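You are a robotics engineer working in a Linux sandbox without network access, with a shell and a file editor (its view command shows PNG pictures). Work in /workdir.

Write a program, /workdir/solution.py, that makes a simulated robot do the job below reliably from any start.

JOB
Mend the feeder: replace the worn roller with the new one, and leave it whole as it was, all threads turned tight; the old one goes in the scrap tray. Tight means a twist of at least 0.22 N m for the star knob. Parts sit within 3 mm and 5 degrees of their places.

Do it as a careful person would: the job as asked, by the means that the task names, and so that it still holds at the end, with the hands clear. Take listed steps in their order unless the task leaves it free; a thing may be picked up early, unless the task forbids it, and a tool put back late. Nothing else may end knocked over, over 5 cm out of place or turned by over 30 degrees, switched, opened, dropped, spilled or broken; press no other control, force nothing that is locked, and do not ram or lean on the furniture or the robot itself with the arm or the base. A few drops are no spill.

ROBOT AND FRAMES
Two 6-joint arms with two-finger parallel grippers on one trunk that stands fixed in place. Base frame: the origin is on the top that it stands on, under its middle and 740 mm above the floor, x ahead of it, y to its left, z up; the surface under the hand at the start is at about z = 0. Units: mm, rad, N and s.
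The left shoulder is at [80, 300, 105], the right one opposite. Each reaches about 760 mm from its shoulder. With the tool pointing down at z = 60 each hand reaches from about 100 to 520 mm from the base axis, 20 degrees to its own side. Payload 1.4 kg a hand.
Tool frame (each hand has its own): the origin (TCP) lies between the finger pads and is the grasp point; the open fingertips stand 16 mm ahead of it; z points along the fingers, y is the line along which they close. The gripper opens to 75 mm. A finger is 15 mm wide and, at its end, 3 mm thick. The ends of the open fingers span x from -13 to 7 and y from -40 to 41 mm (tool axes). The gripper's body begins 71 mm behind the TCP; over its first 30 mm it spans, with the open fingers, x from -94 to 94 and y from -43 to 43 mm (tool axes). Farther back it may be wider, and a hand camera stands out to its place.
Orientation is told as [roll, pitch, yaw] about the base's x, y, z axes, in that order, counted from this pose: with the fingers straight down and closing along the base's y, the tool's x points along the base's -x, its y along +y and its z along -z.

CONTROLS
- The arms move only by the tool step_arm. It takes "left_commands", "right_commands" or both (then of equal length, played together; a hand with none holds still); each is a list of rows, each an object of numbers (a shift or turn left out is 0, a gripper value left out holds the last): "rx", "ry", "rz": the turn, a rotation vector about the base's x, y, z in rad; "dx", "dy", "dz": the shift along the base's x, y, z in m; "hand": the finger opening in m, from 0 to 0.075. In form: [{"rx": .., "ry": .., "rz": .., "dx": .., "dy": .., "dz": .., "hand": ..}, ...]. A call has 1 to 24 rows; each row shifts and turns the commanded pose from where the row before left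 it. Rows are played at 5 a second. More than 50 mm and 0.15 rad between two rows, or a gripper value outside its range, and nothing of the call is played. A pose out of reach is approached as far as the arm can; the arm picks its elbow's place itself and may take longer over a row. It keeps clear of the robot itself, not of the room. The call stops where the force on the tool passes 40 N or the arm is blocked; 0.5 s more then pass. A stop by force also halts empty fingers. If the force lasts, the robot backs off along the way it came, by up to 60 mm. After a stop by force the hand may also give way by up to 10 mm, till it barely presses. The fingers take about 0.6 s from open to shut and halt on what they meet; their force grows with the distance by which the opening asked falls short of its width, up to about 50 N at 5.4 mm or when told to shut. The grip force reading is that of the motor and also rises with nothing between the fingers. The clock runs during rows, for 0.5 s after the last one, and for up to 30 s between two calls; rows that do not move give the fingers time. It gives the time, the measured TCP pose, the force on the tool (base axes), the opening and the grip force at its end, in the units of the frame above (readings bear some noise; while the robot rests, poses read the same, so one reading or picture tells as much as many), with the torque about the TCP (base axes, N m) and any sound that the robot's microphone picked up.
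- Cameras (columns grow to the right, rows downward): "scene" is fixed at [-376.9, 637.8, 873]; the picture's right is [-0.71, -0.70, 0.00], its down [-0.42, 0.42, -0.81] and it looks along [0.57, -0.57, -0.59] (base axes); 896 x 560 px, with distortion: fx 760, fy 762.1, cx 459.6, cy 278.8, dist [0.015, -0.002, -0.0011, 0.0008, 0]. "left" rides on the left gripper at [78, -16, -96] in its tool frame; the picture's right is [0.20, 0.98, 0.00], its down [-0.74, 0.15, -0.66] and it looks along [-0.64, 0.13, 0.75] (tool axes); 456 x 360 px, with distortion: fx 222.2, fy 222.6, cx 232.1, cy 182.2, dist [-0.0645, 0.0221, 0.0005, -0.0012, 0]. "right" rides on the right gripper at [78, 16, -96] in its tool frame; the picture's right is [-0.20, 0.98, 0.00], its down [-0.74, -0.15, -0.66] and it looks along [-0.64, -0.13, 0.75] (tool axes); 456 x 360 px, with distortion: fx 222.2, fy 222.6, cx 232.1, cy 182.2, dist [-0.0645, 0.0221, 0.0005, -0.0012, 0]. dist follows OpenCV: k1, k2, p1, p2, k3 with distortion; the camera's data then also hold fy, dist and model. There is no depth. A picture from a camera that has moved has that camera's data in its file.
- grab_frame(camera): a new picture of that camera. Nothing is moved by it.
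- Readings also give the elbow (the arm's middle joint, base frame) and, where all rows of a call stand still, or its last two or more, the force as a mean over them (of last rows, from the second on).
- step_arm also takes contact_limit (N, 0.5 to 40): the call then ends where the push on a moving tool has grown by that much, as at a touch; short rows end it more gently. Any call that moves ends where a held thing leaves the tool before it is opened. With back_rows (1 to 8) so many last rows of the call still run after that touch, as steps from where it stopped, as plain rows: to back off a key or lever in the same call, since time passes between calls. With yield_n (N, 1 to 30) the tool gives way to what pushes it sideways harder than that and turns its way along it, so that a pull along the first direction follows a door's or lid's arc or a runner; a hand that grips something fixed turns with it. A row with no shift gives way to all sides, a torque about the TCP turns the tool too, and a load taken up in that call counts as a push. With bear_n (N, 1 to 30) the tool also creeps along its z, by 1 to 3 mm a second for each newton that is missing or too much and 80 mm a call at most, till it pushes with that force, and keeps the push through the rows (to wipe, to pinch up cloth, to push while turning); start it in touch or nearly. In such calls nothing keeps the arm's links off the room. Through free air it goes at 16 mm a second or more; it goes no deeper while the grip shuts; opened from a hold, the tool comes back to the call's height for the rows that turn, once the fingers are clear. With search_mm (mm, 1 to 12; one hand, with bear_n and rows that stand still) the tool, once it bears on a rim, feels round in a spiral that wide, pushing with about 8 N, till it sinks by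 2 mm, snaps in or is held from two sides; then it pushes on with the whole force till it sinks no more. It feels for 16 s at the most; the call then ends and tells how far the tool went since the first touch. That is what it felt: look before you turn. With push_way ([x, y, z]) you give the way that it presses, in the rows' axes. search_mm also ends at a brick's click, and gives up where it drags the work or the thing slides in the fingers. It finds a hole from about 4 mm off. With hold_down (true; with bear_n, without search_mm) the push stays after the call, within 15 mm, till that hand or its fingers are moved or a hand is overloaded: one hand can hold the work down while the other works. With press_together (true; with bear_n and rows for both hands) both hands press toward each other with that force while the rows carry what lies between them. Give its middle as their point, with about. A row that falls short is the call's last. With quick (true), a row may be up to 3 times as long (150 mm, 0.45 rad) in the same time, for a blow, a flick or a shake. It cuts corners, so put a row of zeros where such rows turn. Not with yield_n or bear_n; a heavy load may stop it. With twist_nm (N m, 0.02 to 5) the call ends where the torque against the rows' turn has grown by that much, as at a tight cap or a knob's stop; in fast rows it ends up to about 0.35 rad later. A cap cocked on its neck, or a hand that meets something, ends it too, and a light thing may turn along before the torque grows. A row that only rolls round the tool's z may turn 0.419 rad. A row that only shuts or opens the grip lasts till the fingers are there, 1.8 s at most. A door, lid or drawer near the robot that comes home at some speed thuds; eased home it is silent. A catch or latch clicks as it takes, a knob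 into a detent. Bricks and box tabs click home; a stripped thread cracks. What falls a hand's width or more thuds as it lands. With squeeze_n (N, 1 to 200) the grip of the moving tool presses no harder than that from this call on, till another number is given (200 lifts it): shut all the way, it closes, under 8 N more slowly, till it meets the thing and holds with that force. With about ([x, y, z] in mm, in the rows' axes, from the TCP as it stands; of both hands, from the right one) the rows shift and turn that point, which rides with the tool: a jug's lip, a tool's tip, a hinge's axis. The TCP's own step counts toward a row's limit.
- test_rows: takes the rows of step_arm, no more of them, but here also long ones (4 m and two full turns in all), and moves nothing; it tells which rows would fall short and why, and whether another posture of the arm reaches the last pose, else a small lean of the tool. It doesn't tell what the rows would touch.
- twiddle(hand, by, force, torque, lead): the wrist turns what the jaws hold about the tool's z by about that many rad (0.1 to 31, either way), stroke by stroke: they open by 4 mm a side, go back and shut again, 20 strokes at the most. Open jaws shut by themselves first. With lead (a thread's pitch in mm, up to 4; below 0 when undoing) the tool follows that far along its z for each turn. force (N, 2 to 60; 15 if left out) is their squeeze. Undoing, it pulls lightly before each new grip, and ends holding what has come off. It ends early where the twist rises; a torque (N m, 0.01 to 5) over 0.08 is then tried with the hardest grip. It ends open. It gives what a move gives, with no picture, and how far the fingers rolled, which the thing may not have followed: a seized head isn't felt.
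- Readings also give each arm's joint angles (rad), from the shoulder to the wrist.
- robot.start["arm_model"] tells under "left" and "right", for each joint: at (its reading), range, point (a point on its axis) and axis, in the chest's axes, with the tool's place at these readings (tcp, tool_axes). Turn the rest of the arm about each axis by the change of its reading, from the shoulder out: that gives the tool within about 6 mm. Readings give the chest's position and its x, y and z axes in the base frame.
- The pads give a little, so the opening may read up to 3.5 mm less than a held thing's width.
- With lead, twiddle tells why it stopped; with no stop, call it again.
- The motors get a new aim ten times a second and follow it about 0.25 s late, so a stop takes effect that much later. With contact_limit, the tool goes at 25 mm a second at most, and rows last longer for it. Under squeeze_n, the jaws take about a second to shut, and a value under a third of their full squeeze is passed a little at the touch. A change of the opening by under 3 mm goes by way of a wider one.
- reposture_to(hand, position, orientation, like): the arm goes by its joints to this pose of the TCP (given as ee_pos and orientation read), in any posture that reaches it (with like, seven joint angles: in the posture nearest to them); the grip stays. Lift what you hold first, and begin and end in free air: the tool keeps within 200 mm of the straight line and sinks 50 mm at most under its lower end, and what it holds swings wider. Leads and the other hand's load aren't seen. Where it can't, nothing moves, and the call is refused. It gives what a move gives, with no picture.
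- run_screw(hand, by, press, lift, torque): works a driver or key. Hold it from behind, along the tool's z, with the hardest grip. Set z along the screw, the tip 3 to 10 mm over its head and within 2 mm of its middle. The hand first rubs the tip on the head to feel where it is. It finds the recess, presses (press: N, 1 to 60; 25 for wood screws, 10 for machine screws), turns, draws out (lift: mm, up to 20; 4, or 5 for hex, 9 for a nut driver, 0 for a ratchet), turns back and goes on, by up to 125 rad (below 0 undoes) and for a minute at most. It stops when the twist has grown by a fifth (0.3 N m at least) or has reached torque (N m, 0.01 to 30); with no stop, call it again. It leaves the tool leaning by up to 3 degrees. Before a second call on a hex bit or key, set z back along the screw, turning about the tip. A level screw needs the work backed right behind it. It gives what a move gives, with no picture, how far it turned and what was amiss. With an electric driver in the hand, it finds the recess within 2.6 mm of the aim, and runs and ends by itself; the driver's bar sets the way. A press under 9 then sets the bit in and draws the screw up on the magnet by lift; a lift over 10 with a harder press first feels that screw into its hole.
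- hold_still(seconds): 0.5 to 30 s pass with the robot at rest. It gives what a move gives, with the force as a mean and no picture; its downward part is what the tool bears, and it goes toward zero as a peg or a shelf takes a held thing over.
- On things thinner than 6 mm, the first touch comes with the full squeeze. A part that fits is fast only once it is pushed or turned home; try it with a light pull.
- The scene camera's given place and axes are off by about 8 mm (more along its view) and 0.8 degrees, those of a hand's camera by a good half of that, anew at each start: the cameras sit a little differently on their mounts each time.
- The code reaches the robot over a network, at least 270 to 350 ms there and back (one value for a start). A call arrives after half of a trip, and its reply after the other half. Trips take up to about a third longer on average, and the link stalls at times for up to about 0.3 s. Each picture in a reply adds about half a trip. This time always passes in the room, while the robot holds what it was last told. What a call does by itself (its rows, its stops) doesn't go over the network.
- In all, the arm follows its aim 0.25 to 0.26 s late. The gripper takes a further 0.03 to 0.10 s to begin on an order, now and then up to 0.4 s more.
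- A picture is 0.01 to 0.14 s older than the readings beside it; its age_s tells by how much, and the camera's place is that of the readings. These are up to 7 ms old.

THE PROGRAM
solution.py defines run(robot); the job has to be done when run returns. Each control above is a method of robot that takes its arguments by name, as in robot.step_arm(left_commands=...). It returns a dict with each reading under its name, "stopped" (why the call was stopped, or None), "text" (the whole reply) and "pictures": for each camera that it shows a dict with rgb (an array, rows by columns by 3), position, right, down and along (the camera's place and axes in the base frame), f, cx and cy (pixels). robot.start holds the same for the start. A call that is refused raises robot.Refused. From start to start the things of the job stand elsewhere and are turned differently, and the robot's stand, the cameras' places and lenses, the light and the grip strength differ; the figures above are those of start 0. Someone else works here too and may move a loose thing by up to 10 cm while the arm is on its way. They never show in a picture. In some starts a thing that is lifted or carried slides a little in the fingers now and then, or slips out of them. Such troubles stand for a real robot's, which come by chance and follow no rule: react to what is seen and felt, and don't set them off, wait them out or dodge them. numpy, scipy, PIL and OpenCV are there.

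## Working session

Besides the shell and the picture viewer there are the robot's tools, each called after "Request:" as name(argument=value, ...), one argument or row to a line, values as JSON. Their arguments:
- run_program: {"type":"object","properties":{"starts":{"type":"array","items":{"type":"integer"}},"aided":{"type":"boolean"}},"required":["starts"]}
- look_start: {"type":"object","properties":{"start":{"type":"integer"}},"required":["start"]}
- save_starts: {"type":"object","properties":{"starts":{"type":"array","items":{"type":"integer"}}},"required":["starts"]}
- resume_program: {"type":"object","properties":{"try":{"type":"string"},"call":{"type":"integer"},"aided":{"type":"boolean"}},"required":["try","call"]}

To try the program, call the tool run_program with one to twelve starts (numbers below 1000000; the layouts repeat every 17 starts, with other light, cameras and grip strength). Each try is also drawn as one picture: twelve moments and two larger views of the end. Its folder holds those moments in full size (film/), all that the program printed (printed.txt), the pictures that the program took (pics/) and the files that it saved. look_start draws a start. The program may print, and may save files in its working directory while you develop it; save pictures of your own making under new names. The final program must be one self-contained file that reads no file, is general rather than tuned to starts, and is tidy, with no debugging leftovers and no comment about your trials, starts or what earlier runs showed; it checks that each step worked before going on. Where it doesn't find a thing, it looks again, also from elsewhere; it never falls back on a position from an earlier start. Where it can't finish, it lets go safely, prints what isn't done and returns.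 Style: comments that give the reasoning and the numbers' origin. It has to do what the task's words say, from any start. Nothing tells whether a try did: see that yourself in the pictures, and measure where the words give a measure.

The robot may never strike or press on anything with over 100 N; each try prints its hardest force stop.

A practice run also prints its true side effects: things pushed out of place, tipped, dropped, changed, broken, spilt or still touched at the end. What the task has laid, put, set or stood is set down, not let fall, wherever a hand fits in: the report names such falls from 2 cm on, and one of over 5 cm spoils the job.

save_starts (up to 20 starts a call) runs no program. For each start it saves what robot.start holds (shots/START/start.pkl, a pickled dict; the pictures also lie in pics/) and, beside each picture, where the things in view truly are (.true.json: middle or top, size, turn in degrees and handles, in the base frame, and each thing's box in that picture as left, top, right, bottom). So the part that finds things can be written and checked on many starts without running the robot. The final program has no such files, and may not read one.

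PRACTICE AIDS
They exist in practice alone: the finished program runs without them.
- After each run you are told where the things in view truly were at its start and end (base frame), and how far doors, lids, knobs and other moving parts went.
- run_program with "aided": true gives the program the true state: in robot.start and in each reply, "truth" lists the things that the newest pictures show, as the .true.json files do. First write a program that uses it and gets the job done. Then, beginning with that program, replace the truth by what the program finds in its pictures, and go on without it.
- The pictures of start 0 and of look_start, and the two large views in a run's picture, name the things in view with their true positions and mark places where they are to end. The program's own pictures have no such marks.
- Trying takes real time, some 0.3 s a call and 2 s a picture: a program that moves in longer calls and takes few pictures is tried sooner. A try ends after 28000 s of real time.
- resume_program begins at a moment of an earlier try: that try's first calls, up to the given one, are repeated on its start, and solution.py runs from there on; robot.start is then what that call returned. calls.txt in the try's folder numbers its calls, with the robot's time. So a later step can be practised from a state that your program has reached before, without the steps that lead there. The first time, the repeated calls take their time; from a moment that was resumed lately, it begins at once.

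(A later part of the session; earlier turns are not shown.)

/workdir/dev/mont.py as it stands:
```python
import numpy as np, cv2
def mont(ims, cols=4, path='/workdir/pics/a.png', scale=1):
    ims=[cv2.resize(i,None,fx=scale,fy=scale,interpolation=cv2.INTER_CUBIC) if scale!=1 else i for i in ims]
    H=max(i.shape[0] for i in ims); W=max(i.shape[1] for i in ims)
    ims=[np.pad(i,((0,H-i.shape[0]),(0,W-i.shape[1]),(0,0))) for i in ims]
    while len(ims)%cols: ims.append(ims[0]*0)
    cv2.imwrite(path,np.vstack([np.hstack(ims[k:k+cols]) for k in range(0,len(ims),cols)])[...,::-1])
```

```bash
cd /workdir; cat dev/parts/10_geom.py dev/parts/20_cam.py dev/parts/30_model.py
```

```text
import numpy as np
import cv2
from scipy.spatial import ConvexHull
from scipy.spatial.transform import Rotation

# ---------------------------------------------------------------- poses (4x4, mm and rad)

UP = np.array([0.0, 0.0, 1.0])
TOOL_DOWN = np.diag([-1.0, 1.0, -1.0])      # the tool's axes at orientation [0, 0, 0]


def rot(vector):
    return cv2.Rodrigues(np.asarray(vector, float))[0]


def rotvec(matrix):
    return Rotation.from_matrix(matrix).as_rotvec()


def pose(axes=None, place=(0, 0, 0)):
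    T = np.eye(4)
    if axes is not None:
        T[:3, :3] = axes
    T[:3, 3] = place
    return T


def inv(T):
    return pose(T[:3, :3].T, -T[:3, :3].T @ T[:3, 3])


def apply(T, points):
    return np.asarray(points, float) @ T[:3, :3].T + T[:3, 3]


def shifted(T, by):
    return pose(T[:3, :3], T[:3, 3] + by)


def unit(v):
    v = np.asarray(v, float)
    return v / np.maximum(np.linalg.norm(v, axis=-1, keepdims=True), 1e-12)


def wrap(angle, period=2 * np.pi):
    return (angle + period / 2) % period - period / 2


def tool_pose(place, yaw=0.0, lean=0.0):
    """Fingers down, turned by yaw, then leaned about their closing line (over 0: tips away from the camera)."""
    return pose(rot(yaw * UP) @ rot([0, -lean, 0]) @ TOOL_DOWN, place)


def gap(A, B):
    """Shift and turn, both in base axes, that lead from pose A to pose B."""
    return B[:3, 3] - A[:3, 3], rotvec(B[:3, :3] @ A[:3, :3].T)


# ---------------------------------------------------------------- kinematics

class Chain:
    """One arm's joints as robot.start["arm_model"] tells them, moved into the base frame."""

    def __init__(self, model, chest):
        used = [i for i, axis in enumerate(model["axis"]) if np.linalg.norm(axis) > 0.5]
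        self.used = used
        self.rest = np.array(model["at"])[used]
        self.range = np.array(model["range"])[used]
        self.points = np.array(model["point"])[used] + chest
        self.axes = unit(np.array(model["axis"])[used])
        u, _, vt = np.linalg.svd(np.array(model["tool_axes"]).T)
        self.tool = pose(u @ vt, np.array(model["tcp"]) + chest)

    def forward(self, q):
        """The tool's pose, and each joint's point and axis."""
        R, t = np.eye(3), np.zeros(3)
        points, axes = np.empty((6, 3)), np.empty((6, 3))
        for i in range(6):
            points[i], axes[i] = R @ self.points[i] + t, R @ self.axes[i]
            step = rot(self.axes[i] * (q[i] - self.rest[i]))
            t = t + R @ (self.points[i] - step @ self.points[i])
            R = R @ step
        return pose(R, t) @ self.tool, points, axes

    @staticmethod
    def jacobian(T, points, axes):
        return np.vstack([np.cross(axes, T[:3, 3] - points).T, axes.T])

    def solve(self, T):
        """Joint angles for a tool pose in the elbow-up posture, ranges not minded; None if too far."""
        q = self.rest.copy()
        offset = T[:3, 3] - self.points[0]
        heading = np.arctan2(offset[1], offset[0])
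        rest = self.tool[:3, 3] - self.points[0]
        q[0] += (heading - np.arctan2(rest[1], rest[0])) * self.axes[0, 2]
        across = T[:3, 1]
        yaw = np.arctan2(-across[0], across[1])
        q[5] += wrap(yaw - heading) * np.sign(self.axes[5, 2])
        weight = np.array([1, 1, 1, 200, 200, 200.0])
        for _ in range(25):
            now, points, axes = self.forward(q)
            miss = np.concatenate(gap(now, T)) * weight
            if np.linalg.norm(miss) < 0.05:
                return q
            J = self.jacobian(now, points, axes) * weight[:, None]
            step = np.linalg.solve(J.T @ J + 4 * np.eye(6), J.T @ miss)
            q = q + step / max(1.0, np.abs(step).max() / 0.4)
        return None

    def margin(self, T):
        """The least room (rad) that any joint has left at a tool pose; below 0 if out of reach."""
        q = self.solve(T)
        if q is None:
            return -1.0
        return float(min((q - self.range[:, 0]).min(), (self.range[:, 1] - q).min()))

# ---------------------------------------------------------------- pictures

class View:
    """One picture with its lens and its place T (columns: right, down, along)."""

    def __init__(self, picture):
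        self.rgb = np.ascontiguousarray(picture["rgb"])
        self.height, self.width = self.rgb.shape[:2]
        self.K = np.array([[picture["f"], 0, picture["cx"]],
                           [0, picture.get("fy", picture["f"]), picture["cy"]], [0, 0, 1.0]])
        self.dist = np.array(picture.get("dist", np.zeros(5)), float)
        u, _, vt = np.linalg.svd(np.array([picture["right"], picture["down"], picture["along"]], float).T)
        self.given = pose(u @ vt, picture["position"])
        self.T = self.given

    def pixels(self, local):
        """Pixels of points that are given in the camera's own axes."""
        depth = np.maximum(local[..., 2], 1e-3)
        x, y = np.clip(local[..., 0] / depth, -3, 3), np.clip(local[..., 1] / depth, -3, 3)
        k1, k2, p1, p2, k3 = self.dist
        r2 = x * x + y * y
        radial = 1 + r2 * (k1 + r2 * (k2 + r2 * k3))
        u = x * radial + 2 * p1 * x * y + p2 * (r2 + 2 * x * x)
        v = y * radial + p1 * (r2 + 2 * y * y) + 2 * p2 * x * y
        return np.stack([u * self.K[0, 0] + self.K[0, 2], v * self.K[1, 1] + self.K[1, 2]], -1)

    def project(self, points):
        return self.pixels(apply(inv(self.T), points))

    def rays(self, pixels):
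        """Directions through pixels, in the camera's own axes, with a depth of 1."""
        flat = cv2.undistortPoints(np.asarray(pixels, float).reshape(-1, 1, 2), self.K, self.dist)[:, 0]
        return np.column_stack([flat, np.ones(len(flat))])

    def on_level(self, pixels, z):
        """Where the rays through pixels meet the level plane at height z."""
        rays = self.rays(pixels) @ self.T[:3, :3].T
        reach = (z - self.T[2, 3]) / np.minimum(rays[:, 2], -1e-3)
        return self.T[:3, 3] + rays * reach[:, None]

    def inside(self, pixels, border=1.0):
        u, v = pixels[..., 0], pixels[..., 1]
        return (u >= border) & (v >= border) & (u <= self.width - 1 - border) & (v <= self.height - 1 - border)


def sample(image, pixels):
    """An image's values at any array of pixels, interpolated."""
    flat = pixels.reshape(1, -1, 2).astype(np.float32)
    parts = [cv2.remap(image, flat[:, i:i + 30000], None, cv2.INTER_LINEAR, borderMode=cv2.BORDER_REPLICATE)[0]
             for i in range(0, flat.shape[1], 30000)]
    if not parts:
        return np.zeros(pixels.shape[:-1] + image.shape[2:], image.dtype)
    return np.concatenate(parts).reshape(pixels.shape[:-1] + image.shape[2:])


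# Each material in log colour, counted from the bench top in the same picture, which cancels the
# light and the camera's cast: least and most brightness, log(R/G), log(B/G), and their spread.
MATERIALS = {
    "bench": (-1.1, 0.5, 0.00, 0.00, 0.030, 0.040),
    "green": (-1.3, 0.3, -0.26, 0.11, 0.055, 0.050),
    "blue": (-1.7, 0.3, -0.55, 0.52, 0.130, 0.130),
    "red": (-1.6, 0.2, 0.75, 0.22, 0.260, 0.090),
    "black": (-2.6, -0.65, -0.14, 0.21, 0.070, 0.080),
    "alu": (-0.6, 0.9, -0.13, 0.19, 0.060, 0.070),
    "steel": (-1.0, 0.4, -0.15, 0.17, 0.060, 0.070),
    "white": (-0.4, 0.9, -0.16, 0.21, 0.040, 0.050),
    "worn": (-1.5, 0.1, 0.08, -0.34, 0.070, 0.130),
    "brass": (-1.5, 0.4, 0.13, -0.50, 0.090, 0.200),
}


def log_colour(rgb):
    logs = np.log(cv2.GaussianBlur(rgb.astype(np.float32), (0, 0), 0.7) + 8)   # 8 tames the grain in the dark
    return np.dstack([logs.mean(2), logs[..., 0] - logs[..., 1], logs[..., 2] - logs[..., 1]])


def bench_colour(view, raw):
    """The commonest orange among the pixels that look at the bench within the arms' reach."""
    grid = np.mgrid[2:view.width:4, 2:view.height:4].reshape(2, -1).T
    spot = view.on_level(grid, 0)
    colour = raw[grid[:, 1], grid[:, 0]]
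    colour = colour[(np.abs(spot[:, 0] - 270) < 250) & (np.abs(spot[:, 1]) < 600) & (colour[:, 0] > 3.8)
                    & (colour[:, 2] < -0.03) & (colour[:, 1] < 0.45)]
    warmth = colour[:, 1] - colour[:, 2]
    if len(colour) < 300 or np.percentile(warmth, 85) < 0.15:
        return None
    middle = np.median(colour[warmth > np.percentile(warmth, 85) - 0.08], 0)
    for width in (0.08, 0.05, 0.04):
        near = np.linalg.norm(colour[:, 1:] - middle[1:], axis=1) < width
        if near.any():
            middle = np.median(colour[near], 0)
    return middle


def likeness(colour, material):
    """From 0 to 1: how well colours suit a material."""
    low, high, a, b, spread_a, spread_b = MATERIALS[material]
    off = np.maximum(np.maximum(low - colour[..., 0], colour[..., 0] - high), 0) / 0.15
    return np.exp(-0.5 * (off ** 2 + ((colour[..., 1] - a) / spread_a) ** 2 + ((colour[..., 2] - b) / spread_b) ** 2))

# ---------------------------------------------------------------- shapes

class Solid:
    """A convex body of one material; the parts are unions of these."""

    def __init__(self, points, material):
        hull = ConvexHull(points)
        self.points = np.asarray(points, float)[hull.vertices]
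        self.planes = hull.equations[np.unique(np.round(hull.equations, 3), axis=0, return_index=True)[1]]
        self.middle = (self.points.min(0) + self.points.max(0)) / 2
        self.radius = np.linalg.norm(self.points - self.middle, axis=1).max()
        self.material = material

    def hit(self, origin, rays):
        """How far each unit ray goes till it enters the body; inf if it misses."""
        result = np.full(len(rays), np.inf)
        to = self.middle - origin
        near = np.flatnonzero(to @ to - (rays @ to) ** 2 < self.radius ** 2)
        if len(near):
            rate = rays[near] @ self.planes[:, :3].T
            rate[np.abs(rate) < 1e-9] = 1e-9
            t = -(self.planes[:, :3] @ origin + self.planes[:, 3]) / rate
            enter = np.where(rate < 0, t, -np.inf).max(1)
            leave = np.where(rate > 0, t, np.inf).min(1)
            result[near] = np.where((enter <= leave) & (enter > 0), enter, np.inf)
        return result


def turned(profile, material, at=(0, 0), sides=32, phase=0.0):
    """A body of revolution about an upright axis, from its (radius, height) pairs."""
    angles = phase + np.arange(sides) * 2 * np.pi / sides
    return Solid([[at[0] + r * np.cos(a), at[1] + r * np.sin(a), z] for r, z in profile for a in angles], material)


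def rod(radius, low, high, material, at=(0, 0), bevel=0.0, sides=32):
    profile = [(radius, low + bevel), (radius, high - bevel)]
    if bevel:
        profile += [(radius - bevel, low), (radius - bevel, high)]
    return turned(profile, material, at, sides)


def block(low, high, material, bevel=0.0):
    low, high = np.array(low, float), np.array(high, float)
    points = []
    for corner in np.ndindex(2, 2, 2):
        inward = bevel * (1 - 2 * np.array(corner))
        for axis in range(3):
            points.append(np.where(corner, high, low) + inward * (np.arange(3) != axis))
    return Solid(points, material)


class Item:
    """A part's solids and its pose."""

    def __init__(self, name, solids, T):
        self.name, self.solids, self.T = name, solids, T


# The feeder's own frame: origin on the bench under the middle shaft, y along the bar, the label
# toward -x. All sizes (mm) are measured on the parts from close pictures.
SHAFTS, STUDS = (-60.0, 0.0, 60.0), (-115.0, 115.0)
ROLLER_SEAT, COLLAR_SEAT, BAR_SEAT, KNOB_SEAT = 22.0, 64.0, 83.0, 97.0
SHAFT_TOP, STUD_TOP = 95.0, 107.0

FRAME = [block([-49.8, -144.4, 0], [49.8, 144.4, 16.3], "green", 2.7),
         block([-47.2, -50, 16], [-32.9, 50, 16.5], "white")]
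FRAME += [turned([(6.2, 16), (6.2, 20.7)], "black", (x, y), 6) for x in (-35.9, 35.9) for y in (-134, 134)]
FRAME += [rod(9.8, 16, BAR_SEAT, "steel", (0, y)) for y in STUDS]
FRAME += [rod(4, BAR_SEAT, STUD_TOP, "steel", (0, y), sides=16) for y in STUDS]
FRAME += [rod(5, 16, SHAFT_TOP, "steel", (0, y), sides=16) for y in SHAFTS]

# The loose parts have their origin in the middle of their underside.
ROLLER = [rod(23.9, 0, 42, "blue", bevel=1.75), rod(13, -0.1, 42.1, "white"), rod(6, -0.2, 42.2, "black")]
WORN = [rod(22, 0, 42, "worn", bevel=2), rod(13, -0.1, 42.1, "white"), rod(6, -0.2, 42.2, "black")]
COLLAR = [rod(12, 0, 18, "brass")]
BAR = [block([-16, -135, 0], [16, 135, 14], "alu")]
BAR += [rod(5.4, -0.05, 14.05, "black", (0, y), sides=20) for y in SHAFTS + STUDS]
KNOB = [rod(10, 0, 13, "black"), rod(15, 13, 26, "black", bevel=1.5, sides=18)]
KNOB += [rod(6.5, 13, 26, "black", (12.5 * np.sin(a), 12.5 * np.cos(a)), 1.5, 16) for a in np.arange(6) * np.pi / 3]

# The left hand's fingers as its camera sees them, measured at several openings: from the root along
# the outer edge to the tip and back along the inner edge, y counted from the pad's face. The right
# hand is its mirror image.
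FINGER_LINES = {
    -1: np.array([[7.2, -24.6, -56.9], [6.9, -6.4, -12.7], [6.3, -1.9, 15.0], [5.0, 0.7, 15.5],
                  [-8.7, 0.8, 12.3], [-59.1, -2.3, -41.6]]),
    1: np.array([[7.5, 22.4, -52.7], [7.1, 6.2, -12.4], [6.7, 1.7, 14.4], [4.3, 0.1, 16.5],
                 [-6.8, -0.4, 15.2], [-59.2, 3.0, -41.5]]),
}
# One finger and the gripper's body, a little too large, for what they hide.
FINGER = {side: [Solid(np.array([[8, -1, 17], [8, 4, 17], [-10, -1, 17], [-10, 4, 17], [8, -1, -13], [8, 8, -13],
                                 [-37, 0, -13]]) * [1, side, 1], "black"),
                 Solid(np.array([[8, -1, -13], [8, 8, -13], [-37, 0, -13], [8, 27, -57], [8, 27, -75], [8, 0, -75],
                                 [-78, 1, -57], [-78, 27, -57]]) * [1, side, 1], "black")] for side in (-1, 1)}
PALM = [block([-90, -66, -95], [14, 66, -65], "black")]


def gripper_items(T, width):
    return [Item("hand", PALM, T)] + [Item("hand", FINGER[s], T @ pose(None, [0, s * width / 2, 0])) for s in (-1, 1)]
```

```bash
cd /workdir; cat dev/parts/40_fit.py dev/parts/50_arm.py
```

```text
# ---------------------------------------------------------------- fitting shapes to pictures

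def cast(view, items, pixels):
    """For each pixel the distance to what it sees, and that solid's number in the list of
    (item, solid) pairs that is returned with them; -1 stands for the bench."""
    rays = unit(view.rays(pixels)) @ view.T[:3, :3].T
    origin = view.T[:3, 3]
    depth = np.where(rays[:, 2] < 0, -origin[2] / np.minimum(rays[:, 2], -1e-6), 1e6)
    seen, pairs = np.full(len(pixels), -1), []
    for item in items:
        local_origin, local_rays = apply(inv(item.T), origin), rays @ item.T[:3, :3]
        for solid in item.solids:
            distance = solid.hit(local_origin, local_rays)
            if item.name != "hand":
                distance = distance - 0.0
            nearer = distance < depth
            depth[nearer], seen[nearer] = distance[nearer], len(pairs)
            pairs.append((item, solid))
    return depth, seen, pairs


def outline(view, item, solid, step):
    """Points (base frame) along a solid's silhouette, with their pixels and outward normals."""
    local = apply(inv(view.T) @ item.T, solid.points)
    if local[:, 2].min() < 5:
        return None
    flat = local[:, :2] / local[:, 2:]
    a = cv2.convexHull(flat.astype(np.float32), returnPoints=False)[:, 0]
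    b = np.roll(a, -1)
    lengths = np.linalg.norm(flat[b] - flat[a], axis=1) * view.K[0, 0] + 1e-9
    ends = np.r_[0, np.cumsum(lengths)]
    count = int(np.clip(ends[-1] / step, 10, 600))
    along = (np.arange(count) + 0.5) * ends[-1] / count
    k = np.searchsorted(ends, along) - 1
    a, b, share = a[k], b[k], (along - ends[k]) / lengths[k]
    share = share * local[a, 2] / (share * local[a, 2] + (1 - share) * local[b, 2])   # undoes the perspective
    run = solid.points[b] - solid.points[a]
    points = apply(item.T, solid.points[a] + share[:, None] * run)
    pixels = view.project(points)
    tangent = unit(view.project(points + 0.1 * unit(run) @ item.T[:3, :3].T) - pixels)
    keep = view.inside(pixels, 4)
    return points[keep], pixels[keep], np.column_stack([tangent[:, 1], -tangent[:, 0]])[keep]


def contrast(inner, outer):
    """The change of colour to expect from one material to another. Brightness counts only at
    black and white things: on the others it is mostly shading."""
    low, high, a, b = np.array(MATERIALS[outer][:4]) - np.array(MATERIALS[inner][:4])
    telling = {inner, outer} & {"black", "white"} and not {inner, outer} & {"blue", "worn", "brass", "red"}
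    return np.array([0.35 * np.clip((low + high) / 2, -1, 1) if telling else 0.0, a, b])


def visible_edges(view, targets, items, step):
    """The stretches of the targets' outlines that nothing hides and that part two colours."""
    found = [(item, solid, outline(view, item, solid, step)) for item in targets for solid in item.solids]
    found = [entry for entry in found if entry[2] is not None and len(entry[2][0])]
    if not found:
        return None
    points, pixels, normals = (np.vstack([entry[2][k] for entry in found]) for k in range(3))
    depth, seen, pairs = cast(view, items, np.vstack([pixels + k * normals for k in (-0.8, 0.8, 3.0)]))
    depth, seen = depth.reshape(3, -1), seen.reshape(3, -1)
    own = np.concatenate([[pairs.index((item, solid))] * len(line[0]) for item, solid, line in found])
    names = list(MATERIALS)
    kind = np.array([names.index(solid.material) for _, solid in pairs] + [names.index("bench")])
    of_hand = np.array([item.name == "hand" for item, _ in pairs] + [False])
    table = np.array([[contrast(inner, outer) for outer in names] for inner in names])
    change = table[kind[own], kind[seen[1]]]
    keep = ((seen[0] == own) & (depth[1] > depth[0] - 6) & (kind[seen[1]] == kind[seen[2]]) & ~of_hand[seen[2]]
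            & (np.linalg.norm(change, axis=1) > 0.13))
    return (points[keep], pixels[keep], normals[keep], change[keep], own[keep]) if keep.sum() >= 6 else None


def find_edges(view, pixels, normals, change, reach):
    """How far out along each normal the expected edge lies (px), and whether there is one."""
    steps = np.arange(-reach - 2, reach + 2.01, 0.5)
    lines = pixels[:, None] + steps[None, :, None] * normals[:, None]
    side = np.column_stack([-normals[:, 1], normals[:, 0]])[:, None]
    both = np.dstack([view.rgb.astype(np.float32)]), view.colour
    rgb, colour = ((sample(image, lines - side) + sample(image, lines) + sample(image, lines + side)) / 3
                   for image in both)
    slope = rgb[:, 4:-2] - rgb[:, 2:-4]
    grey = slope.mean(2)
    slope = np.sqrt(grey ** 2 + 3 * ((slope - grey[..., None]) ** 2).sum(2))   # hue counts more than shading
    across = (colour[:, 7:-1] + colour[:, 8:] - colour[:, 1:-7] - colour[:, :-8]) * [0.175, 0.5, 0.5]
    agree = np.clip((across * change[:, None]).sum(2) / (change ** 2).sum(1)[:, None], 0, 0.8)
    before, here, after, steps = slope[:, :-2], slope[:, 1:-1], slope[:, 2:], steps[4:-4]
    score = agree * np.sqrt(np.minimum(here, 40)) * np.exp(-0.5 * (steps / reach) ** 2)
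    score[(here < before) | (here < after) | (here < 3) | (agree < 0.25)] = 0
    best = np.arange(len(pixels)), score.argmax(1)
    bend = np.minimum(before[best] - 2 * here[best] + after[best], -1e-6)
    return steps[best[1]] + 0.25 * (before[best] - after[best]) / bend, score[best] > 0


def twist_pose(twist, pivot):
    """The motion that shifts by twist[:3] and turns by twist[3:] about the pivot."""
    R = rot(twist[3:])
    return pose(R, pivot + twist[:3] - R @ pivot)


def twist_of(motion, pivot):
    return np.r_[apply(motion, pivot) - pivot, rotvec(motion[:3, :3])]


class Fit:
    """What a picture tells of a pose: the share of the outline that was found in it, how many
    points that are, and the information (inverse covariance) on a twist about the pivot."""
    share, count, info = 0.0, 0, np.zeros((6, 6))


def align(view, targets, items, pivot, spread, reaches, start=None, camera=False, step=3.0):
    """Moves the targets (or, with camera, the camera and the items named "hand" or "held") till
    their outlines lie on the picture's edges. spread is the covariance of that motion as a twist
    about the pivot, and start the twist by which they have been moved already."""
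    fit, prior = Fit(), np.linalg.inv(spread)
    done = np.eye(4) if start is None else twist_pose(start, pivot)
    for reach in reaches:
        edges = visible_edges(view, targets, items, step)
        if edges is None:
            return Fit()
        points, pixels, normals, change, own = edges
        offset, found = find_edges(view, pixels, normals, change, reach)
        rates = np.empty((len(points), 6))
        for k in range(6):
            nudge = np.eye(6)[k] * (0.05 if k < 3 else 5e-4)
            moved = view.project(apply(twist_pose(-nudge if camera else nudge, pivot), points))
            rates[:, k] = ((moved - pixels) * normals).sum(1) / nudge[k]
        # Edges are found to 0.3 px, but some ten neighbours share an error, so each counts as 1 px.
        so_far, twist = twist_of(done, pivot), np.zeros(6)
        for scale in np.geomspace(max(reach, 1.0), max(0.5, reach / 5), 6):
            weight = found / (1 + ((offset - rates @ twist) / scale) ** 2)
            info = rates.T @ (rates * weight[:, None])
            twist = np.linalg.solve(info + prior, rates.T @ (weight * offset) - prior @ so_far)
        motion = twist_pose(twist, pivot)
        done = motion @ done
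        if camera:
            view.T = motion @ view.T
        for item in items:
            if item.name in ("hand", "held") if camera else item in targets:
                item.T = motion @ item.T
        good = found & (np.abs(offset - rates @ twist) < 1.0)
        fit.share, fit.count, fit.info = good.mean(), int(good.sum()), info
        fit.edges = pixels + offset[:, None] * normals, good, own
    return fit


def likeness_map(view, material, hidden, cell):
    """How much each cell of the picture speaks for (over 0) or against a material."""
    value = likeness(view.colour, material).astype(np.float32)
    value = cv2.resize(value, (view.width // cell, view.height // cell), interpolation=cv2.INTER_AREA)
    return np.where(hidden, 0, np.minimum(value, 0.6) - 0.2).astype(np.float32)


def cells(view, cell, border=0):
    rows, columns = view.height // cell + 2 * border, view.width // cell + 2 * border
    grid = np.stack(np.meshgrid(np.arange(columns), np.arange(rows)), -1)
    return ((grid - border + 0.5) * cell - 0.5).reshape(-1, 2), (rows, columns)


def rough_turn(view, targets, items, span, cell=4):
    """The turn of a hand's camera (base axes), within span px, that best lays the targets' colours
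    on the picture's. From afar a wrong place of the camera looks the same as a turn."""
    border = int(np.ceil(span / cell))
    pixels, shape = cells(view, cell)
    _, seen, _ = cast(view, [item for item in items if item.name in ("hand", "held")], pixels)
    hidden = (seen >= 0).reshape(shape)
    pixels, shape = cells(view, cell, border)
    _, seen, pairs = cast(view, [item for item in items if item.name not in ("hand", "held")], pixels)
    worth = {"blue": 2.0, "green": 1.0, "black": 1.5, "alu": 0.7, "white": 1.5, "worn": 2.0}
    layers = {m: np.array([item in targets and solid.material == m for item, solid in pairs] + [False])[seen]
              .reshape(shape) * np.float32(w) for m, w in worth.items()}
    around = cv2.dilate((sum(layers.values()) > 0).astype(np.uint8), np.ones((7, 7), np.uint8))
    layers["bench"] = (around * (seen < 0).reshape(shape)).astype(np.float32) * 0.7
    maps = {m: likeness_map(view, m, hidden, cell) for m in layers}
    centre = (view.K[:2, 2] + 0.5) / cell - 0.5 + border
    best = (-np.inf, None)
    for roll in np.radians([0, -3, 3, -6, 6]):
        warp = cv2.getRotationMatrix2D(tuple(centre), np.degrees(roll), 1.0)
        score = sum(cv2.matchTemplate(cv2.warpAffine(layers[m], warp, shape[::-1]), maps[m], cv2.TM_CCORR)
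                    for m in layers)
        _, top, _, at = cv2.minMaxLoc(score)
        if top > best[0]:
            best = top, (np.array(at) - border) * cell, roll, warp
    # The turn that carries the layers' pixels to where they were found, fitted over those pixels.
    _, shift, roll, warp = best
    was = pixels[(around > 0).ravel()][::7]
    if len(was) < 3:
        return np.zeros(3)
    now = ((((was + 0.5) / cell - 0.5 + border) @ warp[:, :2].T + warp[:, 2]) - border + 0.5) * cell - 0.5 - shift
    turn = Rotation.align_vectors(unit(view.rays(was)), unit(view.rays(now)))[0].as_rotvec()
    return view.T[:3, :3] @ turn


def fit_mount(shots, mount, mirrored):
    """The camera's pose in the tool frame, from the fingers' outlines in pictures at known openings.
    The given mount is some 5 mm off, which would go straight into every grip."""
    flip = np.array([1, -1 if mirrored else 1, 1])

    def lines(width):
        points, runs, sides = [], [], []
        for side, line in FINGER_LINES.items():
            for k, count in enumerate((12, 7, 2, 4, 14)[:5 if width > 60 else 3]):
                share = (np.arange(count) + 0.5) / count * (0.8 if k == 4 else 0.86) + (0 if k == 4 else 0.07)
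                points.append(line[k] + [0, side * width / 2, 0] + share[:, None] * (line[k + 1] - line[k]))
                runs += [unit(line[k + 1] - line[k])] * count
                sides += [-side * flip[1]] * count
        return np.vstack(points) * flip, np.array(runs) * flip, np.array(sides)

    prior = np.diag([1 / 4.0 ** 2] * 3 + [1 / 0.004 ** 2] * 3)
    total, share = np.zeros(6), 0.0
    for reach in (22, 16, 10, 6, 4, 3, 2):
        rates, offsets = [], []
        for view, width in shots:
            points, runs, sides = lines(width)
            at = lambda twist: view.pixels(apply(inv(twist_pose(twist, mount[:3, 3]) @ mount), points))
            pixels = at(total)
            tangent = unit(view.pixels(apply(inv(twist_pose(total, mount[:3, 3]) @ mount), points + 0.1 * runs)) - pixels)
            normals = np.column_stack([tangent[:, 1], -tangent[:, 0]]) * sides[:, None]
            offset, found = find_edges(view, pixels, normals, np.tile([0.3, 0.03, -0.03], (len(points), 1)), reach)
            nudges = np.diag([0.05] * 3 + [5e-4] * 3)
            rates.append(np.column_stack([((at(total + n) - pixels) * normals).sum(1) / n.sum() for n in nudges])[found])
            offsets.append(offset[found])
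        rates, offsets, twist = np.vstack(rates), np.concatenate(offsets), np.zeros(6)
        for scale in np.geomspace(reach, max(0.4, reach / 5), 6):
            weight = 2 / (1 + ((offsets - rates @ twist) / scale) ** 2)
            twist = np.linalg.solve(rates.T @ (rates * weight[:, None]) + prior,
                                    rates.T @ (weight * offsets) - prior @ total)
        total = total + twist
        share = (np.abs(offsets - rates @ twist) < 1).sum() / sum(len(lines(width)[0]) for _, width in shots)
    return twist_pose(total, mount[:3, 3]) @ mount, share

# ---------------------------------------------------------------- one arm

class Trouble(Exception):
    """A step that did not work."""


class Arm:
    """Moves one arm in true coordinates. Its readings are off by degrees, mostly through offsets in
    the wrist's joints; a Kalman filter learns these from pictures of the feeder."""

    # Spread of the filter's unknowns: joints 1 and 4 to 6 (rad), shift (mm) and tilt (rad) of the
    # arm's foot, shift and turn of the tool, sag of joints 2 to 4, and a rest that holds only nearby.
    SPREAD = np.array([0.005, 0.035, 0.03, 0.055] + [8, 8, 1.5] + [0.012] * 2 + [0.8] * 3 + [0.004] * 3
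                      + [0.005] * 3 + [0.8] * 3 + [0.004] * 3)

    def __init__(self, link, side):
        self.link, self.side = link, side
        start = link.reading
        self.chain = Chain(start["arm_model"][side], np.array(start["chest position"]))
        self.foot = self.chain.points[0] * [1, 1, 0]
        self.mount = inv(self.read()) @ View(start["pictures"][side]).given
        self.start_rates = self.chain.jacobian(*self.chain.forward(self.chain.rest))[:3, 3:]
        self.errors, self.doubt = np.zeros(len(self.SPREAD)), np.diag(self.SPREAD ** 2)
        self.last_fix = self.read()
        self.held, self.in_hand = None, None

    def get(self, name):
        return self.link.reading[f"{self.side}_{name}"]

    def read(self):
        return pose(Rotation.from_euler("xyz", self.get("orientation")).as_matrix() @ TOOL_DOWN, self.get("ee_pos"))

    def joints(self):
        return np.array(self.get("joint angles"))[self.chain.used]

    def width(self):
        return self.get("width")

    # -- from readings to the truth and back

    def nearness(self, T):
        shift, turn = gap(self.last_fix, T)
        return np.exp(-(np.linalg.norm(shift) + 100 * np.linalg.norm(turn)) / 80)

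    def error_rates(self, q, nearness):
        """How each unknown shifts and turns the tool (a twist about the TCP) at joint angles q."""
        T, points, axes = self.chain.forward(q)
        J, tcp, none = self.chain.jacobian(T, points, axes), T[:3, 3], np.zeros((3, 3))
        wrist = J[:, 3:] - np.vstack([self.start_rates, none])     # the TCP reads right in the start pose
        tilt = np.vstack([np.cross(np.eye(3)[:2], tcp - points[0]).T, np.eye(3)[:, :2]])
        masses = [(points[1] + points[2]) / 2, (points[2] + points[3]) / 2, (points[5] + tcp) / 2]
        sag = [J[:, k] * sum(np.cross(m - points[k], -UP) @ axes[k] for m in masses[k - 1:]) / 400 for k in (1, 2, 3)]
        return np.column_stack([J[:, 0], wrist, np.eye(6)[:, :3], tilt, np.vstack([T[:3, :3], none]),
                                np.vstack([none, T[:3, :3]]), *sag, np.eye(6) * nearness])

    def true(self):
        T = self.read()
        return twist_pose(self.error_rates(self.joints(), self.nearness(T)) @ self.errors, T[:3, 3]) @ T

    def as_read(self, T):
        """What the arm will read when the tool is truly at T."""
        guess = T
        for _ in range(2):
            q = self.chain.solve(guess)
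            twist = self.error_rates(self.joints() if q is None else q, self.nearness(guess)) @ self.errors
            guess = pose(rot(-twist[3:]) @ T[:3, :3], T[:3, 3] - twist[:3])
        return guess

    def settle_doubt(self):
        """Lets the nearby rest fade by the way gone since the last fix; returns the rates here."""
        keep = np.r_[np.ones(len(self.errors) - 6), np.full(6, self.nearness(self.read()))]
        self.errors = self.errors * keep
        self.doubt = self.doubt * np.outer(keep, keep) + np.diag((1 - keep ** 2) * self.SPREAD ** 2)
        self.doubt[-6:, -6:] += np.diag([0.3] * 3 + [0.001] * 3) ** 2
        self.last_fix = self.read()
        return self.error_rates(self.joints(), 1.0)

    def learn(self, rates, twist, info):
        """Takes in that a picture, with this information, moved the tool by this twist from true()."""
        before = rates @ self.doubt @ rates.T
        self.errors = self.errors + self.doubt @ rates.T @ np.linalg.solve(before, twist)
        gain = self.doubt @ rates.T @ np.linalg.solve(np.eye(6) + info @ before, info)
        self.doubt = self.doubt - gain @ rates @ self.doubt
        self.doubt = (self.doubt + self.doubt.T) / 2

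    # -- reach

    def heading(self, place):
        return np.arctan2(place[1] - self.foot[1], place[0] - self.foot[0])

    def leaned(self, T, angle):
        """The pose with the fingers leaned away from the arm's foot, which gains reach and height."""
        axis = np.cross(unit((T[:3, 3] - self.foot) * [1, 1, 0]), UP)
        return pose(rot(axis * angle) @ T[:3, :3], T[:3, 3])

    def least_lean(self, T, room=0.03):
        """The least outward lean at which a pose (as read) leaves each joint this much room."""
        low, high = 0.0, None
        for angle in (0.0, 0.04, 0.1, 0.2, 0.35, 0.5, 0.7):
            if self.chain.margin(self.leaned(T, angle)) >= room:
                high = angle
                break
            low = angle
        if high is None:
            return None
        while high - low > 0.008:
            middle = (low + high) / 2
            low, high = (low, middle) if self.chain.margin(self.leaned(T, middle)) >= room else (middle, high)
        return high

    def lean_needed(self, T, room=0.03):
        """The same for a true pose; 9 where no lean helps."""
        angle = self.least_lean(self.as_read(T), room)
        return 9.0 if angle is None else angle

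    # -- moving

    def play(self, rows, **options):
        """Plays rows of (shift in mm, turn), each with or without an opening in mm as its third."""
        commands = []
        for row in rows:
            command = dict(zip(("dx", "dy", "dz", "rx", "ry", "rz"), map(float, np.r_[np.divide(row[0], 1000), row[1]])))
            if len(row) > 2:
                command["hand"] = float(np.clip(row[2], 0, 75)) / 1000
            commands.append(command)
        for first in range(0, len(commands), 24):
            reply = self.link.call("step_arm", **{f"{self.side}_commands": commands[first:first + 24]}, **options)
            if reply["stopped"] or "out of reach" in reply["text"]:
                break
        return reply

    def follow(self, poses, pace=30.0, **options):
        """Goes through poses (as read) in rows of at most pace mm, leaning where the reach asks for it."""
        here, fine = self.read(), []
        for goal in poses:
            shift, turn = gap(here, goal)
            count = int(np.ceil(max(np.linalg.norm(shift) / pace, np.linalg.norm(turn) / 0.12, 1e-6)))
            fine += [pose(rot(turn * k / count) @ here[:3, :3], here[:3, 3] + shift * k / count)
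                     for k in range(1, count + 1)]
            here = goal
        here, rows = self.read(), []
        for goal in fine:
            lean = self.least_lean(goal, 0.02)
            if lean is None:
                raise Trouble(f"the {self.side} arm cannot reach {np.round(goal[:3, 3])}")
            goal = self.leaned(goal, lean)
            shift, turn = gap(here, goal)
            count = int(np.ceil(max(np.linalg.norm(shift) / 45, np.linalg.norm(turn) / 0.14, 1e-6)))
            rows += [(shift / count, turn / count)] * count
            here = goal
        return self.play(rows, **options)

    def move(self, T, pace=30.0, **options):
        return self.follow([self.as_read(T)], pace, **options)

    def grip(self, width, **options):
        return self.play([(np.zeros(3), np.zeros(3), width)], **options)

    def items(self):
        """The gripper and what it holds, as they stand now."""
        T = self.true()
        held = [Item("held", self.held.solids, T @ self.in_hand)] if self.held else []
        return gripper_items(T, self.width()) + held


class Link:
    """The robot, with its newest reading and the bench's colour in each camera."""

    def __init__(self, robot):
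        self.robot, self.reading, self.bench = robot, robot.start, {}

    def call(self, control, **arguments):
        reply = getattr(self.robot, control)(**arguments)
        if "left_ee_pos" in reply:
            self.reading = reply
        return reply

    def view(self, camera, picture=None):
        view = View(picture or self.call("grab_frame", camera=camera)["pictures"][camera])
        raw = log_colour(view.rgb)
        bench = bench_colour(view, raw)
        if bench is not None:
            self.bench[camera] = bench
        view.colour = (raw - self.bench.get(camera, np.array([4.8, 0.18, -0.23]))).astype(np.float32)
        return view
```

```bash
cd /workdir; cat dev/xlib.py dev/xlib2.py dev/xlib3.py solution.py; cat runs/005_start9/printed.txt | head -120
```

```text
exec(open('/workdir/dev/parts/10_geom.py').read())
exec(open('/workdir/dev/parts/20_cam.py').read())
import pickle
np.set_printoptions(precision=2,suppress=True,linewidth=200)
def readpose(r,h):
    return pose(Rotation.from_euler('xyz', r[h+'_orientation']).as_matrix() @ TOOL_DOWN, r[h+'_ee_pos'])
class X:
    def __init__(s,robot):
        s.robot=robot; s.r=robot.start; s.log=[]
    def T(s,h): return readpose(s.r,h)
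    def do(s,name,**k):
        r=getattr(s.robot,name)(**k)
        if 'left_ee_pos' in r: s.r=r
        return r
    def rows(s,d,w,step=30,turn=0.13,hand=None):
        n=int(max(1,np.ceil(max(np.linalg.norm(d)/step,np.linalg.norm(w)/turn))))
        row=dict(zip(('dx','dy','dz','rx','ry','rz'),map(float,np.r_[d/n/1000,w/n])))
        if hand is not None: row['hand']=hand/1000
        return [row]*n
    def go(s,h,T,tries=2,tol=2,**k):
        for i in range(tries):
            d,w=gap(s.T(h),T)
            if i and np.linalg.norm(d)<tol and np.linalg.norm(w)<0.015: break
            rows=s.rows(d,w,**k)
            while rows:
                r=s.do('step_arm',**{h+'_commands':rows[:24]}); rows=rows[24:]
                for key in r:
                    if 'reach' in key: print(key,r[key])
                if r['stopped']: print('stopped',r['stopped']); return
    def grip(s,h,w,**k):
        return s.do('step_arm',**{h+'_commands':[{'hand':w/1000}]},**k)
    def shot(s,h,tag=''):
        r=s.robot.grab_frame(camera=h)
        s.log.append(dict(tag=tag,cam=h,pic=r['pictures'][h],r={k:v for k,v in s.r.items() if k not in('pictures',)},truth=r.get('truth')))
        pickle.dump(s.log,open('log.pkl','wb'))
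        return r
    def brief(s,h,tag=''):
        r=s.r
        print(tag,r['t'],r[h+'_ee_pos'],r[h+'_orientation'],'F',r[h+'_contact_force'],'M',r[h+'_ft_torque'],'w',r[h+'_width'],r[h+'_finger_force'],'stop',r['stopped'])
        std=('ee_pos','orientation','contact_force','ft_torque','width','finger_force','joint angles','elbow')
        for l in r['text'].split('\n'):
            k=l.split(':')[0]
            if k in('t','chest position','chest axes') or any(k==hh+'_'+x for hh in('left','right') for x in std) or 'joints allow' in k: continue
            print('     >',l)
def chains(s): return {h:Chain(s['arm_model'][h],np.array(s['chest position'])) for h in ('left','right')}
def autolean(ch,T,m=0.03):
    d=T[:3,3]-ch.points[0]; ax=np.cross(unit([d[0],d[1],0]),UP)
    for a in np.arange(0,0.8,0.02):
        T2=pose(rot(ax*a)@T[:3,:3],T[:3,3])
        if ch.margin(T2)>m: return T2
    return None
def gopath(x,ch,h,T,**k):
    T0=x.T(h); d,w=gap(T0,T); n=int(max(1,np.ceil(max(np.linalg.norm(d)/30,np.linalg.norm(w)/0.11)))); rows=[]; prev=T0
    for i in range(1,n+1):
        Ti=autolean(ch[h],pose(rot(w*i/n)@T0[:3,:3],T0[:3,3]+d*i/n)); 
        if Ti is None: print('no reach'); return False
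        rows+=x.rows(*gap(prev,Ti),step=45,turn=0.14); prev=Ti
    while rows:
        r=x.do('step_arm',**{h+'_commands':rows[:24]},**k); rows=rows[24:]
        for key in r:
            if 'reach' in key: print(key,r[key])
        if r['stopped']: print('stopped',r['stopped']); return False
    return True
def thing(truth,name,near=None):
    c=[t for t in truth if t['name']==name and 'centre' in t]
    if near is not None: c.sort(key=lambda t:np.linalg.norm(np.array(t['centre'])[:2]-np.array(near)[:2]))
    return c[0] if c else None
exec(open('/workdir/dev/xlib.py').read())
exec(open('/workdir/dev/parts/30_model.py').read())
exec(open('/workdir/dev/parts/40_fit.py').read())
import sys; sys.path.insert(0,'/workdir/dev')
from mont import *
import glob,time
_bench={}
def mkview(pic,key=None):
    v=View(pic); raw=log_colour(v.rgb); b=bench_colour(v,raw)
    if b is None: b=_bench[key]
    _bench[key]=b; v.colour=(raw-b).astype(np.float32); v.bench=b; return v
def feeder_items(F):
    it=[Item('frame',FRAME,F),Item('bar',BAR,F@pose(None,[0,0,83]))]
    for y in SHAFTS: it+=[Item('roller',ROLLER if y else WORN,F@pose(None,[0,y,22])),Item('collar',COLLAR,F@pose(None,[0,y,64]))]
    it+=[Item('knob',KNOB,F@pose(None,[0,y,97])) for y in STUDS]
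    return it
def draw(v,targets,items,k=1,fit=None):
    a=cv2.resize((255*(v.rgb/255.)**0.7).astype('uint8'),None,fx=k,fy=k,interpolation=cv2.INTER_CUBIC)
    e=visible_edges(v,targets,items,2.5)
    if e is not None:
        off,found=find_edges(v,e[1],e[2],e[3],2)
        for u,g in zip(e[1],found&(np.abs(off)<1)): cv2.circle(a,tuple(((u+0.5)*k-0.5).round().astype(int).tolist()),0 if k<3 else 1,(0,255,0) if g else (255,0,0),-1)
    return a
exec(open('/workdir/dev/xlib2.py').read())
exec(open('/workdir/dev/parts/50_arm.py').read())
LOG=[]
def brief(r,h,tag=''):
    print(tag,r['t'],r[h+'_ee_pos'],r[h+'_orientation'],'F',r[h+'_contact_force'],'M',r[h+'_ft_torque'],'w',r[h+'_width'],r[h+'_finger_force'],'stop',r['stopped'])
    std=('ee_pos','orientation','contact_force','ft_torque','width','finger_force','joint angles','elbow')
    for l in r['text'].split('\n'):
        k=l.split(':')[0]
        if k in('t','chest position','chest axes') or any(k==hh+'_'+x for hh in('left','right') for x in std) or 'joints allow' in k or ('mean force' in k and h not in k): continue
        print('     >',l)
def tr(truth,names=('star knob','bridge bar','worn roller','new roller','brass collar')):
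    print('   truth:',[(t['name'],t['centre'],t['yaw'],t['tilt']) for t in truth if t['name'] in names and 'centre' in t])
def look(arm,items,tg,tag='',rough=False):
    r=arm.link.call('grab_frame',camera=arm.side); v=arm.link.view(arm.side,r['pictures'][arm.side]); rates=arm.settle_doubt(); T=arm.true(); v.T=T@arm.mount; piv=T[:3,3]
    spread=rates@arm.doubt@rates.T; start=None
    if rough:
        w=rough_turn(v,tg,items+arm.items(),60); m=twist_pose(np.r_[0,0,0,w],v.T[:3,3]); v.T=m@v.T; start=twist_of(m,piv)
    al=items+gripper_items(v.T@inv(arm.mount),arm.width())
    if arm.held: al.append(Item('held',arm.held.solids,v.T@inv(arm.mount)@arm.in_hand))
    fit=align(v,tg,al,piv,spread,[8,6,4,3,2,2] if rough else [5,3,2,2],start,camera=True)
    tw=twist_of(v.T@inv(arm.mount)@inv(T),piv)
    if fit.share>0.4: arm.learn(rates,tw,fit.info)
    T=arm.true(); print('  look',tag,round(fit.share,2),fit.count,'corr',tw[:3],np.degrees(tw[3:]),'true',T[:3,3],np.degrees(Rotation.from_matrix(T[:3,:3]@TOOL_DOWN).as_euler('xyz')))
    LOG.append(dict(tag=tag,pic=r['pictures'][arm.side],T=v.T,mount=arm.mount,w=arm.width(),truth=r.get('truth'),h=arm.side,read=arm.read())); pickle.dump(LOG,open('log.pkl','wb'))
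    return v,r.get('truth')
def calib(arm):
    sh=[]
    for w in (30,75):
        arm.grip(w); sh.append((arm.link.view(arm.side),arm.width()))
    arm.mount,s=fit_mount(sh,arm.mount,arm.side=='right'); print('mount',arm.mount[:3,3],s)
exec(open('/workdir/dev/xlib3.py').read())
def run(robot):
    link=Link(robot); a=Arm(link,'left'); h='left'
    c=np.array(thing(robot.start['truth'],'bridge bar')['centre']); c[2]=0; F=pose(None,c)
    items=feeder_items(F); tg=[i for i in items if i.solids is not WORN and i.solids is not KNOB]
    a.follow([shifted(a.read(),[0,0,50])]); a.move(tool_pose([220,300,170])); calib(a)
    a.move(tool_pose(c+[-20,0,170])); look(a,items,tg,'first',True)
    k=c+[0,-115,0]; yaw=np.radians(-30)
    for z in (160,145,132,125,119):
        a.move(tool_pose(k+[0,0,z],yaw)); look(a,items,tg,z)
    brief(a.grip(0,squeeze_n=20),h,'grip'); tr(look(a,items,tg,'gripped')[1],['star knob'])
    for by in (-2,-6,-6,-6,-6,-6,-6,-6):
        r=link.call('twiddle',hand=h,by=by,force=20,lead=-1.25); brief(r,h,'tw'); tr(look(a,items,tg,'tw')[1],['star knob'])
        if 'off' in r['text'] and a.width()<36: break
mount [ 78.93 -12.79 -92.03] 0.8166666666666667
  look first 0.93 451 corr [-1.51 -1.28  0.7 ] [-0.43 -1.91  1.53] true [293.59 299.32 170.4 ] [-0.45 -1.74  1.6 ]
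  look 160 0.97 336 corr [ 1.01  1.59 -0.81] [ 0.41 -0.06  0.36] true [322.36 186.83 159.23] [ -0.02  -0.16 -29.27]
  look 145 0.97 355 corr [-0.37  0.35 -0.16] [0.14 0.12 0.04] true [321.78 184.79 145.6 ] [  0.31   0.19 -29.89]
  look 132 0.98 395 corr [ 0.11  0.46 -0.32] [0.1  0.02 0.06] true [320.16 185.43 130.06] [  0.27   0.77 -30.13]
  look 125 0.98 399 corr [-0.03 -0.52  0.1 ] [ 0.06 -0.07 -0.1 ] true [320.09 184.99 125.28] [  0.14   0.05 -30.09]
  look 119 0.98 401 corr [-0.02  0.04  0.07] [-0.02 -0.05  0.04] true [319.9  184.94 118.65] [  0.2   -0.01 -30.11]
grip 22.1 [321.9, 187.1, 118.5] [-0.005, 0.028, -0.557] F [1.9, -0.2, 0.1] M [0.08, -0.02, 0.0] w 32.6 15.8 stop None
     > left_mean force: [1.97, -0.85, 0.41]
  look gripped 0.97 394 corr [-0.05 -0.23 -0.06] [-0.02 -0.02 -0.03] true [319.56 184.82 118.2 ] [  0.13  -0.03 -30.08]
   truth: [('star knob', [320.0, 415.0, 110.0], -90.0, 0), ('star knob', [320.0, 185.0, 110.0], -90.0, 0)]
tw 88.2 [319.3, 187.2, 106.2] [0.017, -0.011, 1.773] F [0.1, -0.5, 0.5] M [-0.01, -0.01, 0.01] w 75.1 0.0 stop None
     > left_mean force: [-0.29, -0.11, 0.13]
     > fingers rolled: -1.955
     > strokes: 4
  look tw 0.85 230 corr [ 1.16 -0.79  0.35] [-0.38  0.46  0.12] true [320.78 185.64 108.44] [  0.02   0.38 103.45]
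   truth: [('star knob', [320.0, 415.0, 110.0], -90.0, 0), ('star knob', [320.0, 185.0, 111.0], 19.0, 0)]
tw 155.1 [319.8, 189.6, 92.7] [0.03, -0.014, 1.768] F [2.0, -0.2, 0.9] M [0.08, -0.07, -0.08] w 74.5 0.1 stop None
     > left_mean force: [1.87, -0.46, 0.86]
     > fingers rolled: -0.052
     > strokes: 3
  look tw 0.82 226 corr [ 0.41 -0.16 -0.05] [-0.03  0.24 -0.02] true [321.76 188.02  94.79] [  0.96   0.15 103.14]
   truth: [('star knob', [320.0, 415.0, 110.0], -90.0, 0), ('star knob', [320.0, 185.0, 111.0], 18.0, 0)]
tw 221.7 [316.6, 193.3, 79.8] [0.078, -0.035, 1.642] F [-1.0, 1.2, -0.9] M [0.05, -0.05, -0.06] w 74.5 0.0 stop None
     > left_mean force: [-1.4, 0.5, -0.01]
     > fingers rolled: -0.017
     > strokes: 2
  look tw 0.78 224 corr [-0.25 -0.11  0.51] [-0.05 -0.33 -0.06] true [318.23 191.59  81.88] [ 3.14 -1.22 95.91]
   truth: [('star knob', [320.0, 415.0, 110.0], -90.0, 0), ('star knob', [320.0, 185.0, 111.0], 18.0, 0)]
tw 292.9 [317.1, 194.6, 73.1] [0.086, -0.021, 1.522] F [1.6, -0.2, 0.5] M [-0.04, 0.05, 0.02] w 74.5 0.0 stop None
     > left_mean force: [1.96, 0.28, 0.69]
     > fingers rolled: -0.017
     > strokes: 2
  look tw 0.8 222 corr [ 0.53  0.45 -0.13] [-0.1   0.39  0.27] true [319.2  193.33  74.85] [ 3.91 -0.54 89.29]
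   truth: [('star knob', [320.0, 415.0, 110.0], -90.0, 0), ('star knob', [320.0, 185.0, 111.0], 18.0, 0)]
tw 370.7 [315.8, 196.4, 59.5] [0.086, -0.03, 1.529] F [2.0, -0.9, 0.8] M [-0.02, -0.04, 0.05] w 75.1 0.2 stop None
     > left_mean force: [2.59, -0.38, 0.46]
     > fingers rolled: -0.052
     > strokes: 3
  look tw 0.76 198 corr [ 0.25 -0.31  0.12] [-0.01  0.18  0.04] true [318.16 194.86  61.3 ] [ 4.04 -1.05 89.7 ]
   truth: [('star knob', [320.0, 415.0, 110.0], -90.0, 0), ('star knob', [320.0, 185.0, 111.0], 18.0, 0)]
tw 446.1 [316.1, 196.8, 58.5] [0.066, -0.046, 1.576] F [3.0, -0.5, 1.1] M [0.03, 0.04, -0.02] w 75.1 0.0 stop None
     > left_mean force: [2.51, -0.85, 0.96]
     > fingers rolled: -0.017
     > strokes: 2
  look tw 0.7 184 corr [-0.8  -0.43  0.33] [ 0.02 -0.32 -0.16] true [317.64 194.86  60.71] [ 2.57 -1.9  92.24]
   truth: [('star knob', [320.0, 415.0, 110.0], -90.0, 0), ('star knob', [320.0, 185.0, 111.0], 6.0, 0)]
tw 519.8 [317.4, 197.0, 58.7] [0.052, -0.056, 1.595] F [-0.8, -0.9, -0.4] M [0.01, -0.06, -0.07] w 75.1 0.1 stop None
     > left_mean force: [-0.08, -0.3, 0.15]
     > fingers rolled: -0.017
     > strokes: 2
  look tw 0.69 182 corr [-0.27 -0.59  0.06] [-0.   -0.19 -0.14] true [318.67 194.49  61.04] [ 1.58 -2.4  93.2 ]
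   truth: [('star knob', [320.0, 415.0, 110.0], -90.0, 0), ('star knob', [320.0, 185.0, 110.0], -24.0, 0)]
tw 596.2 [316.7, 196.1, 58.6] [0.058, -0.067, 1.585] F [-1.8, -0.2, 0.1] M [0.05, -0.02, -0.04] w 74.7 0.0 stop None
     > left_mean force: [-0.59, -0.11, 0.16]
     > fingers rolled: -0.017
     > strokes: 2
  look tw 0.62 162 corr [ 0.14 -0.13  0.1 ] [-0.01 -0.05 -0.02] true [318.09 193.42  60.92] [ 1.86 -3.04 92.63]
   truth: [('star knob', [320.0, 415.0, 110.0], -90.0, 0), ('star knob', [320.0, 185.0, 110.0], -37.0, 0)]
```

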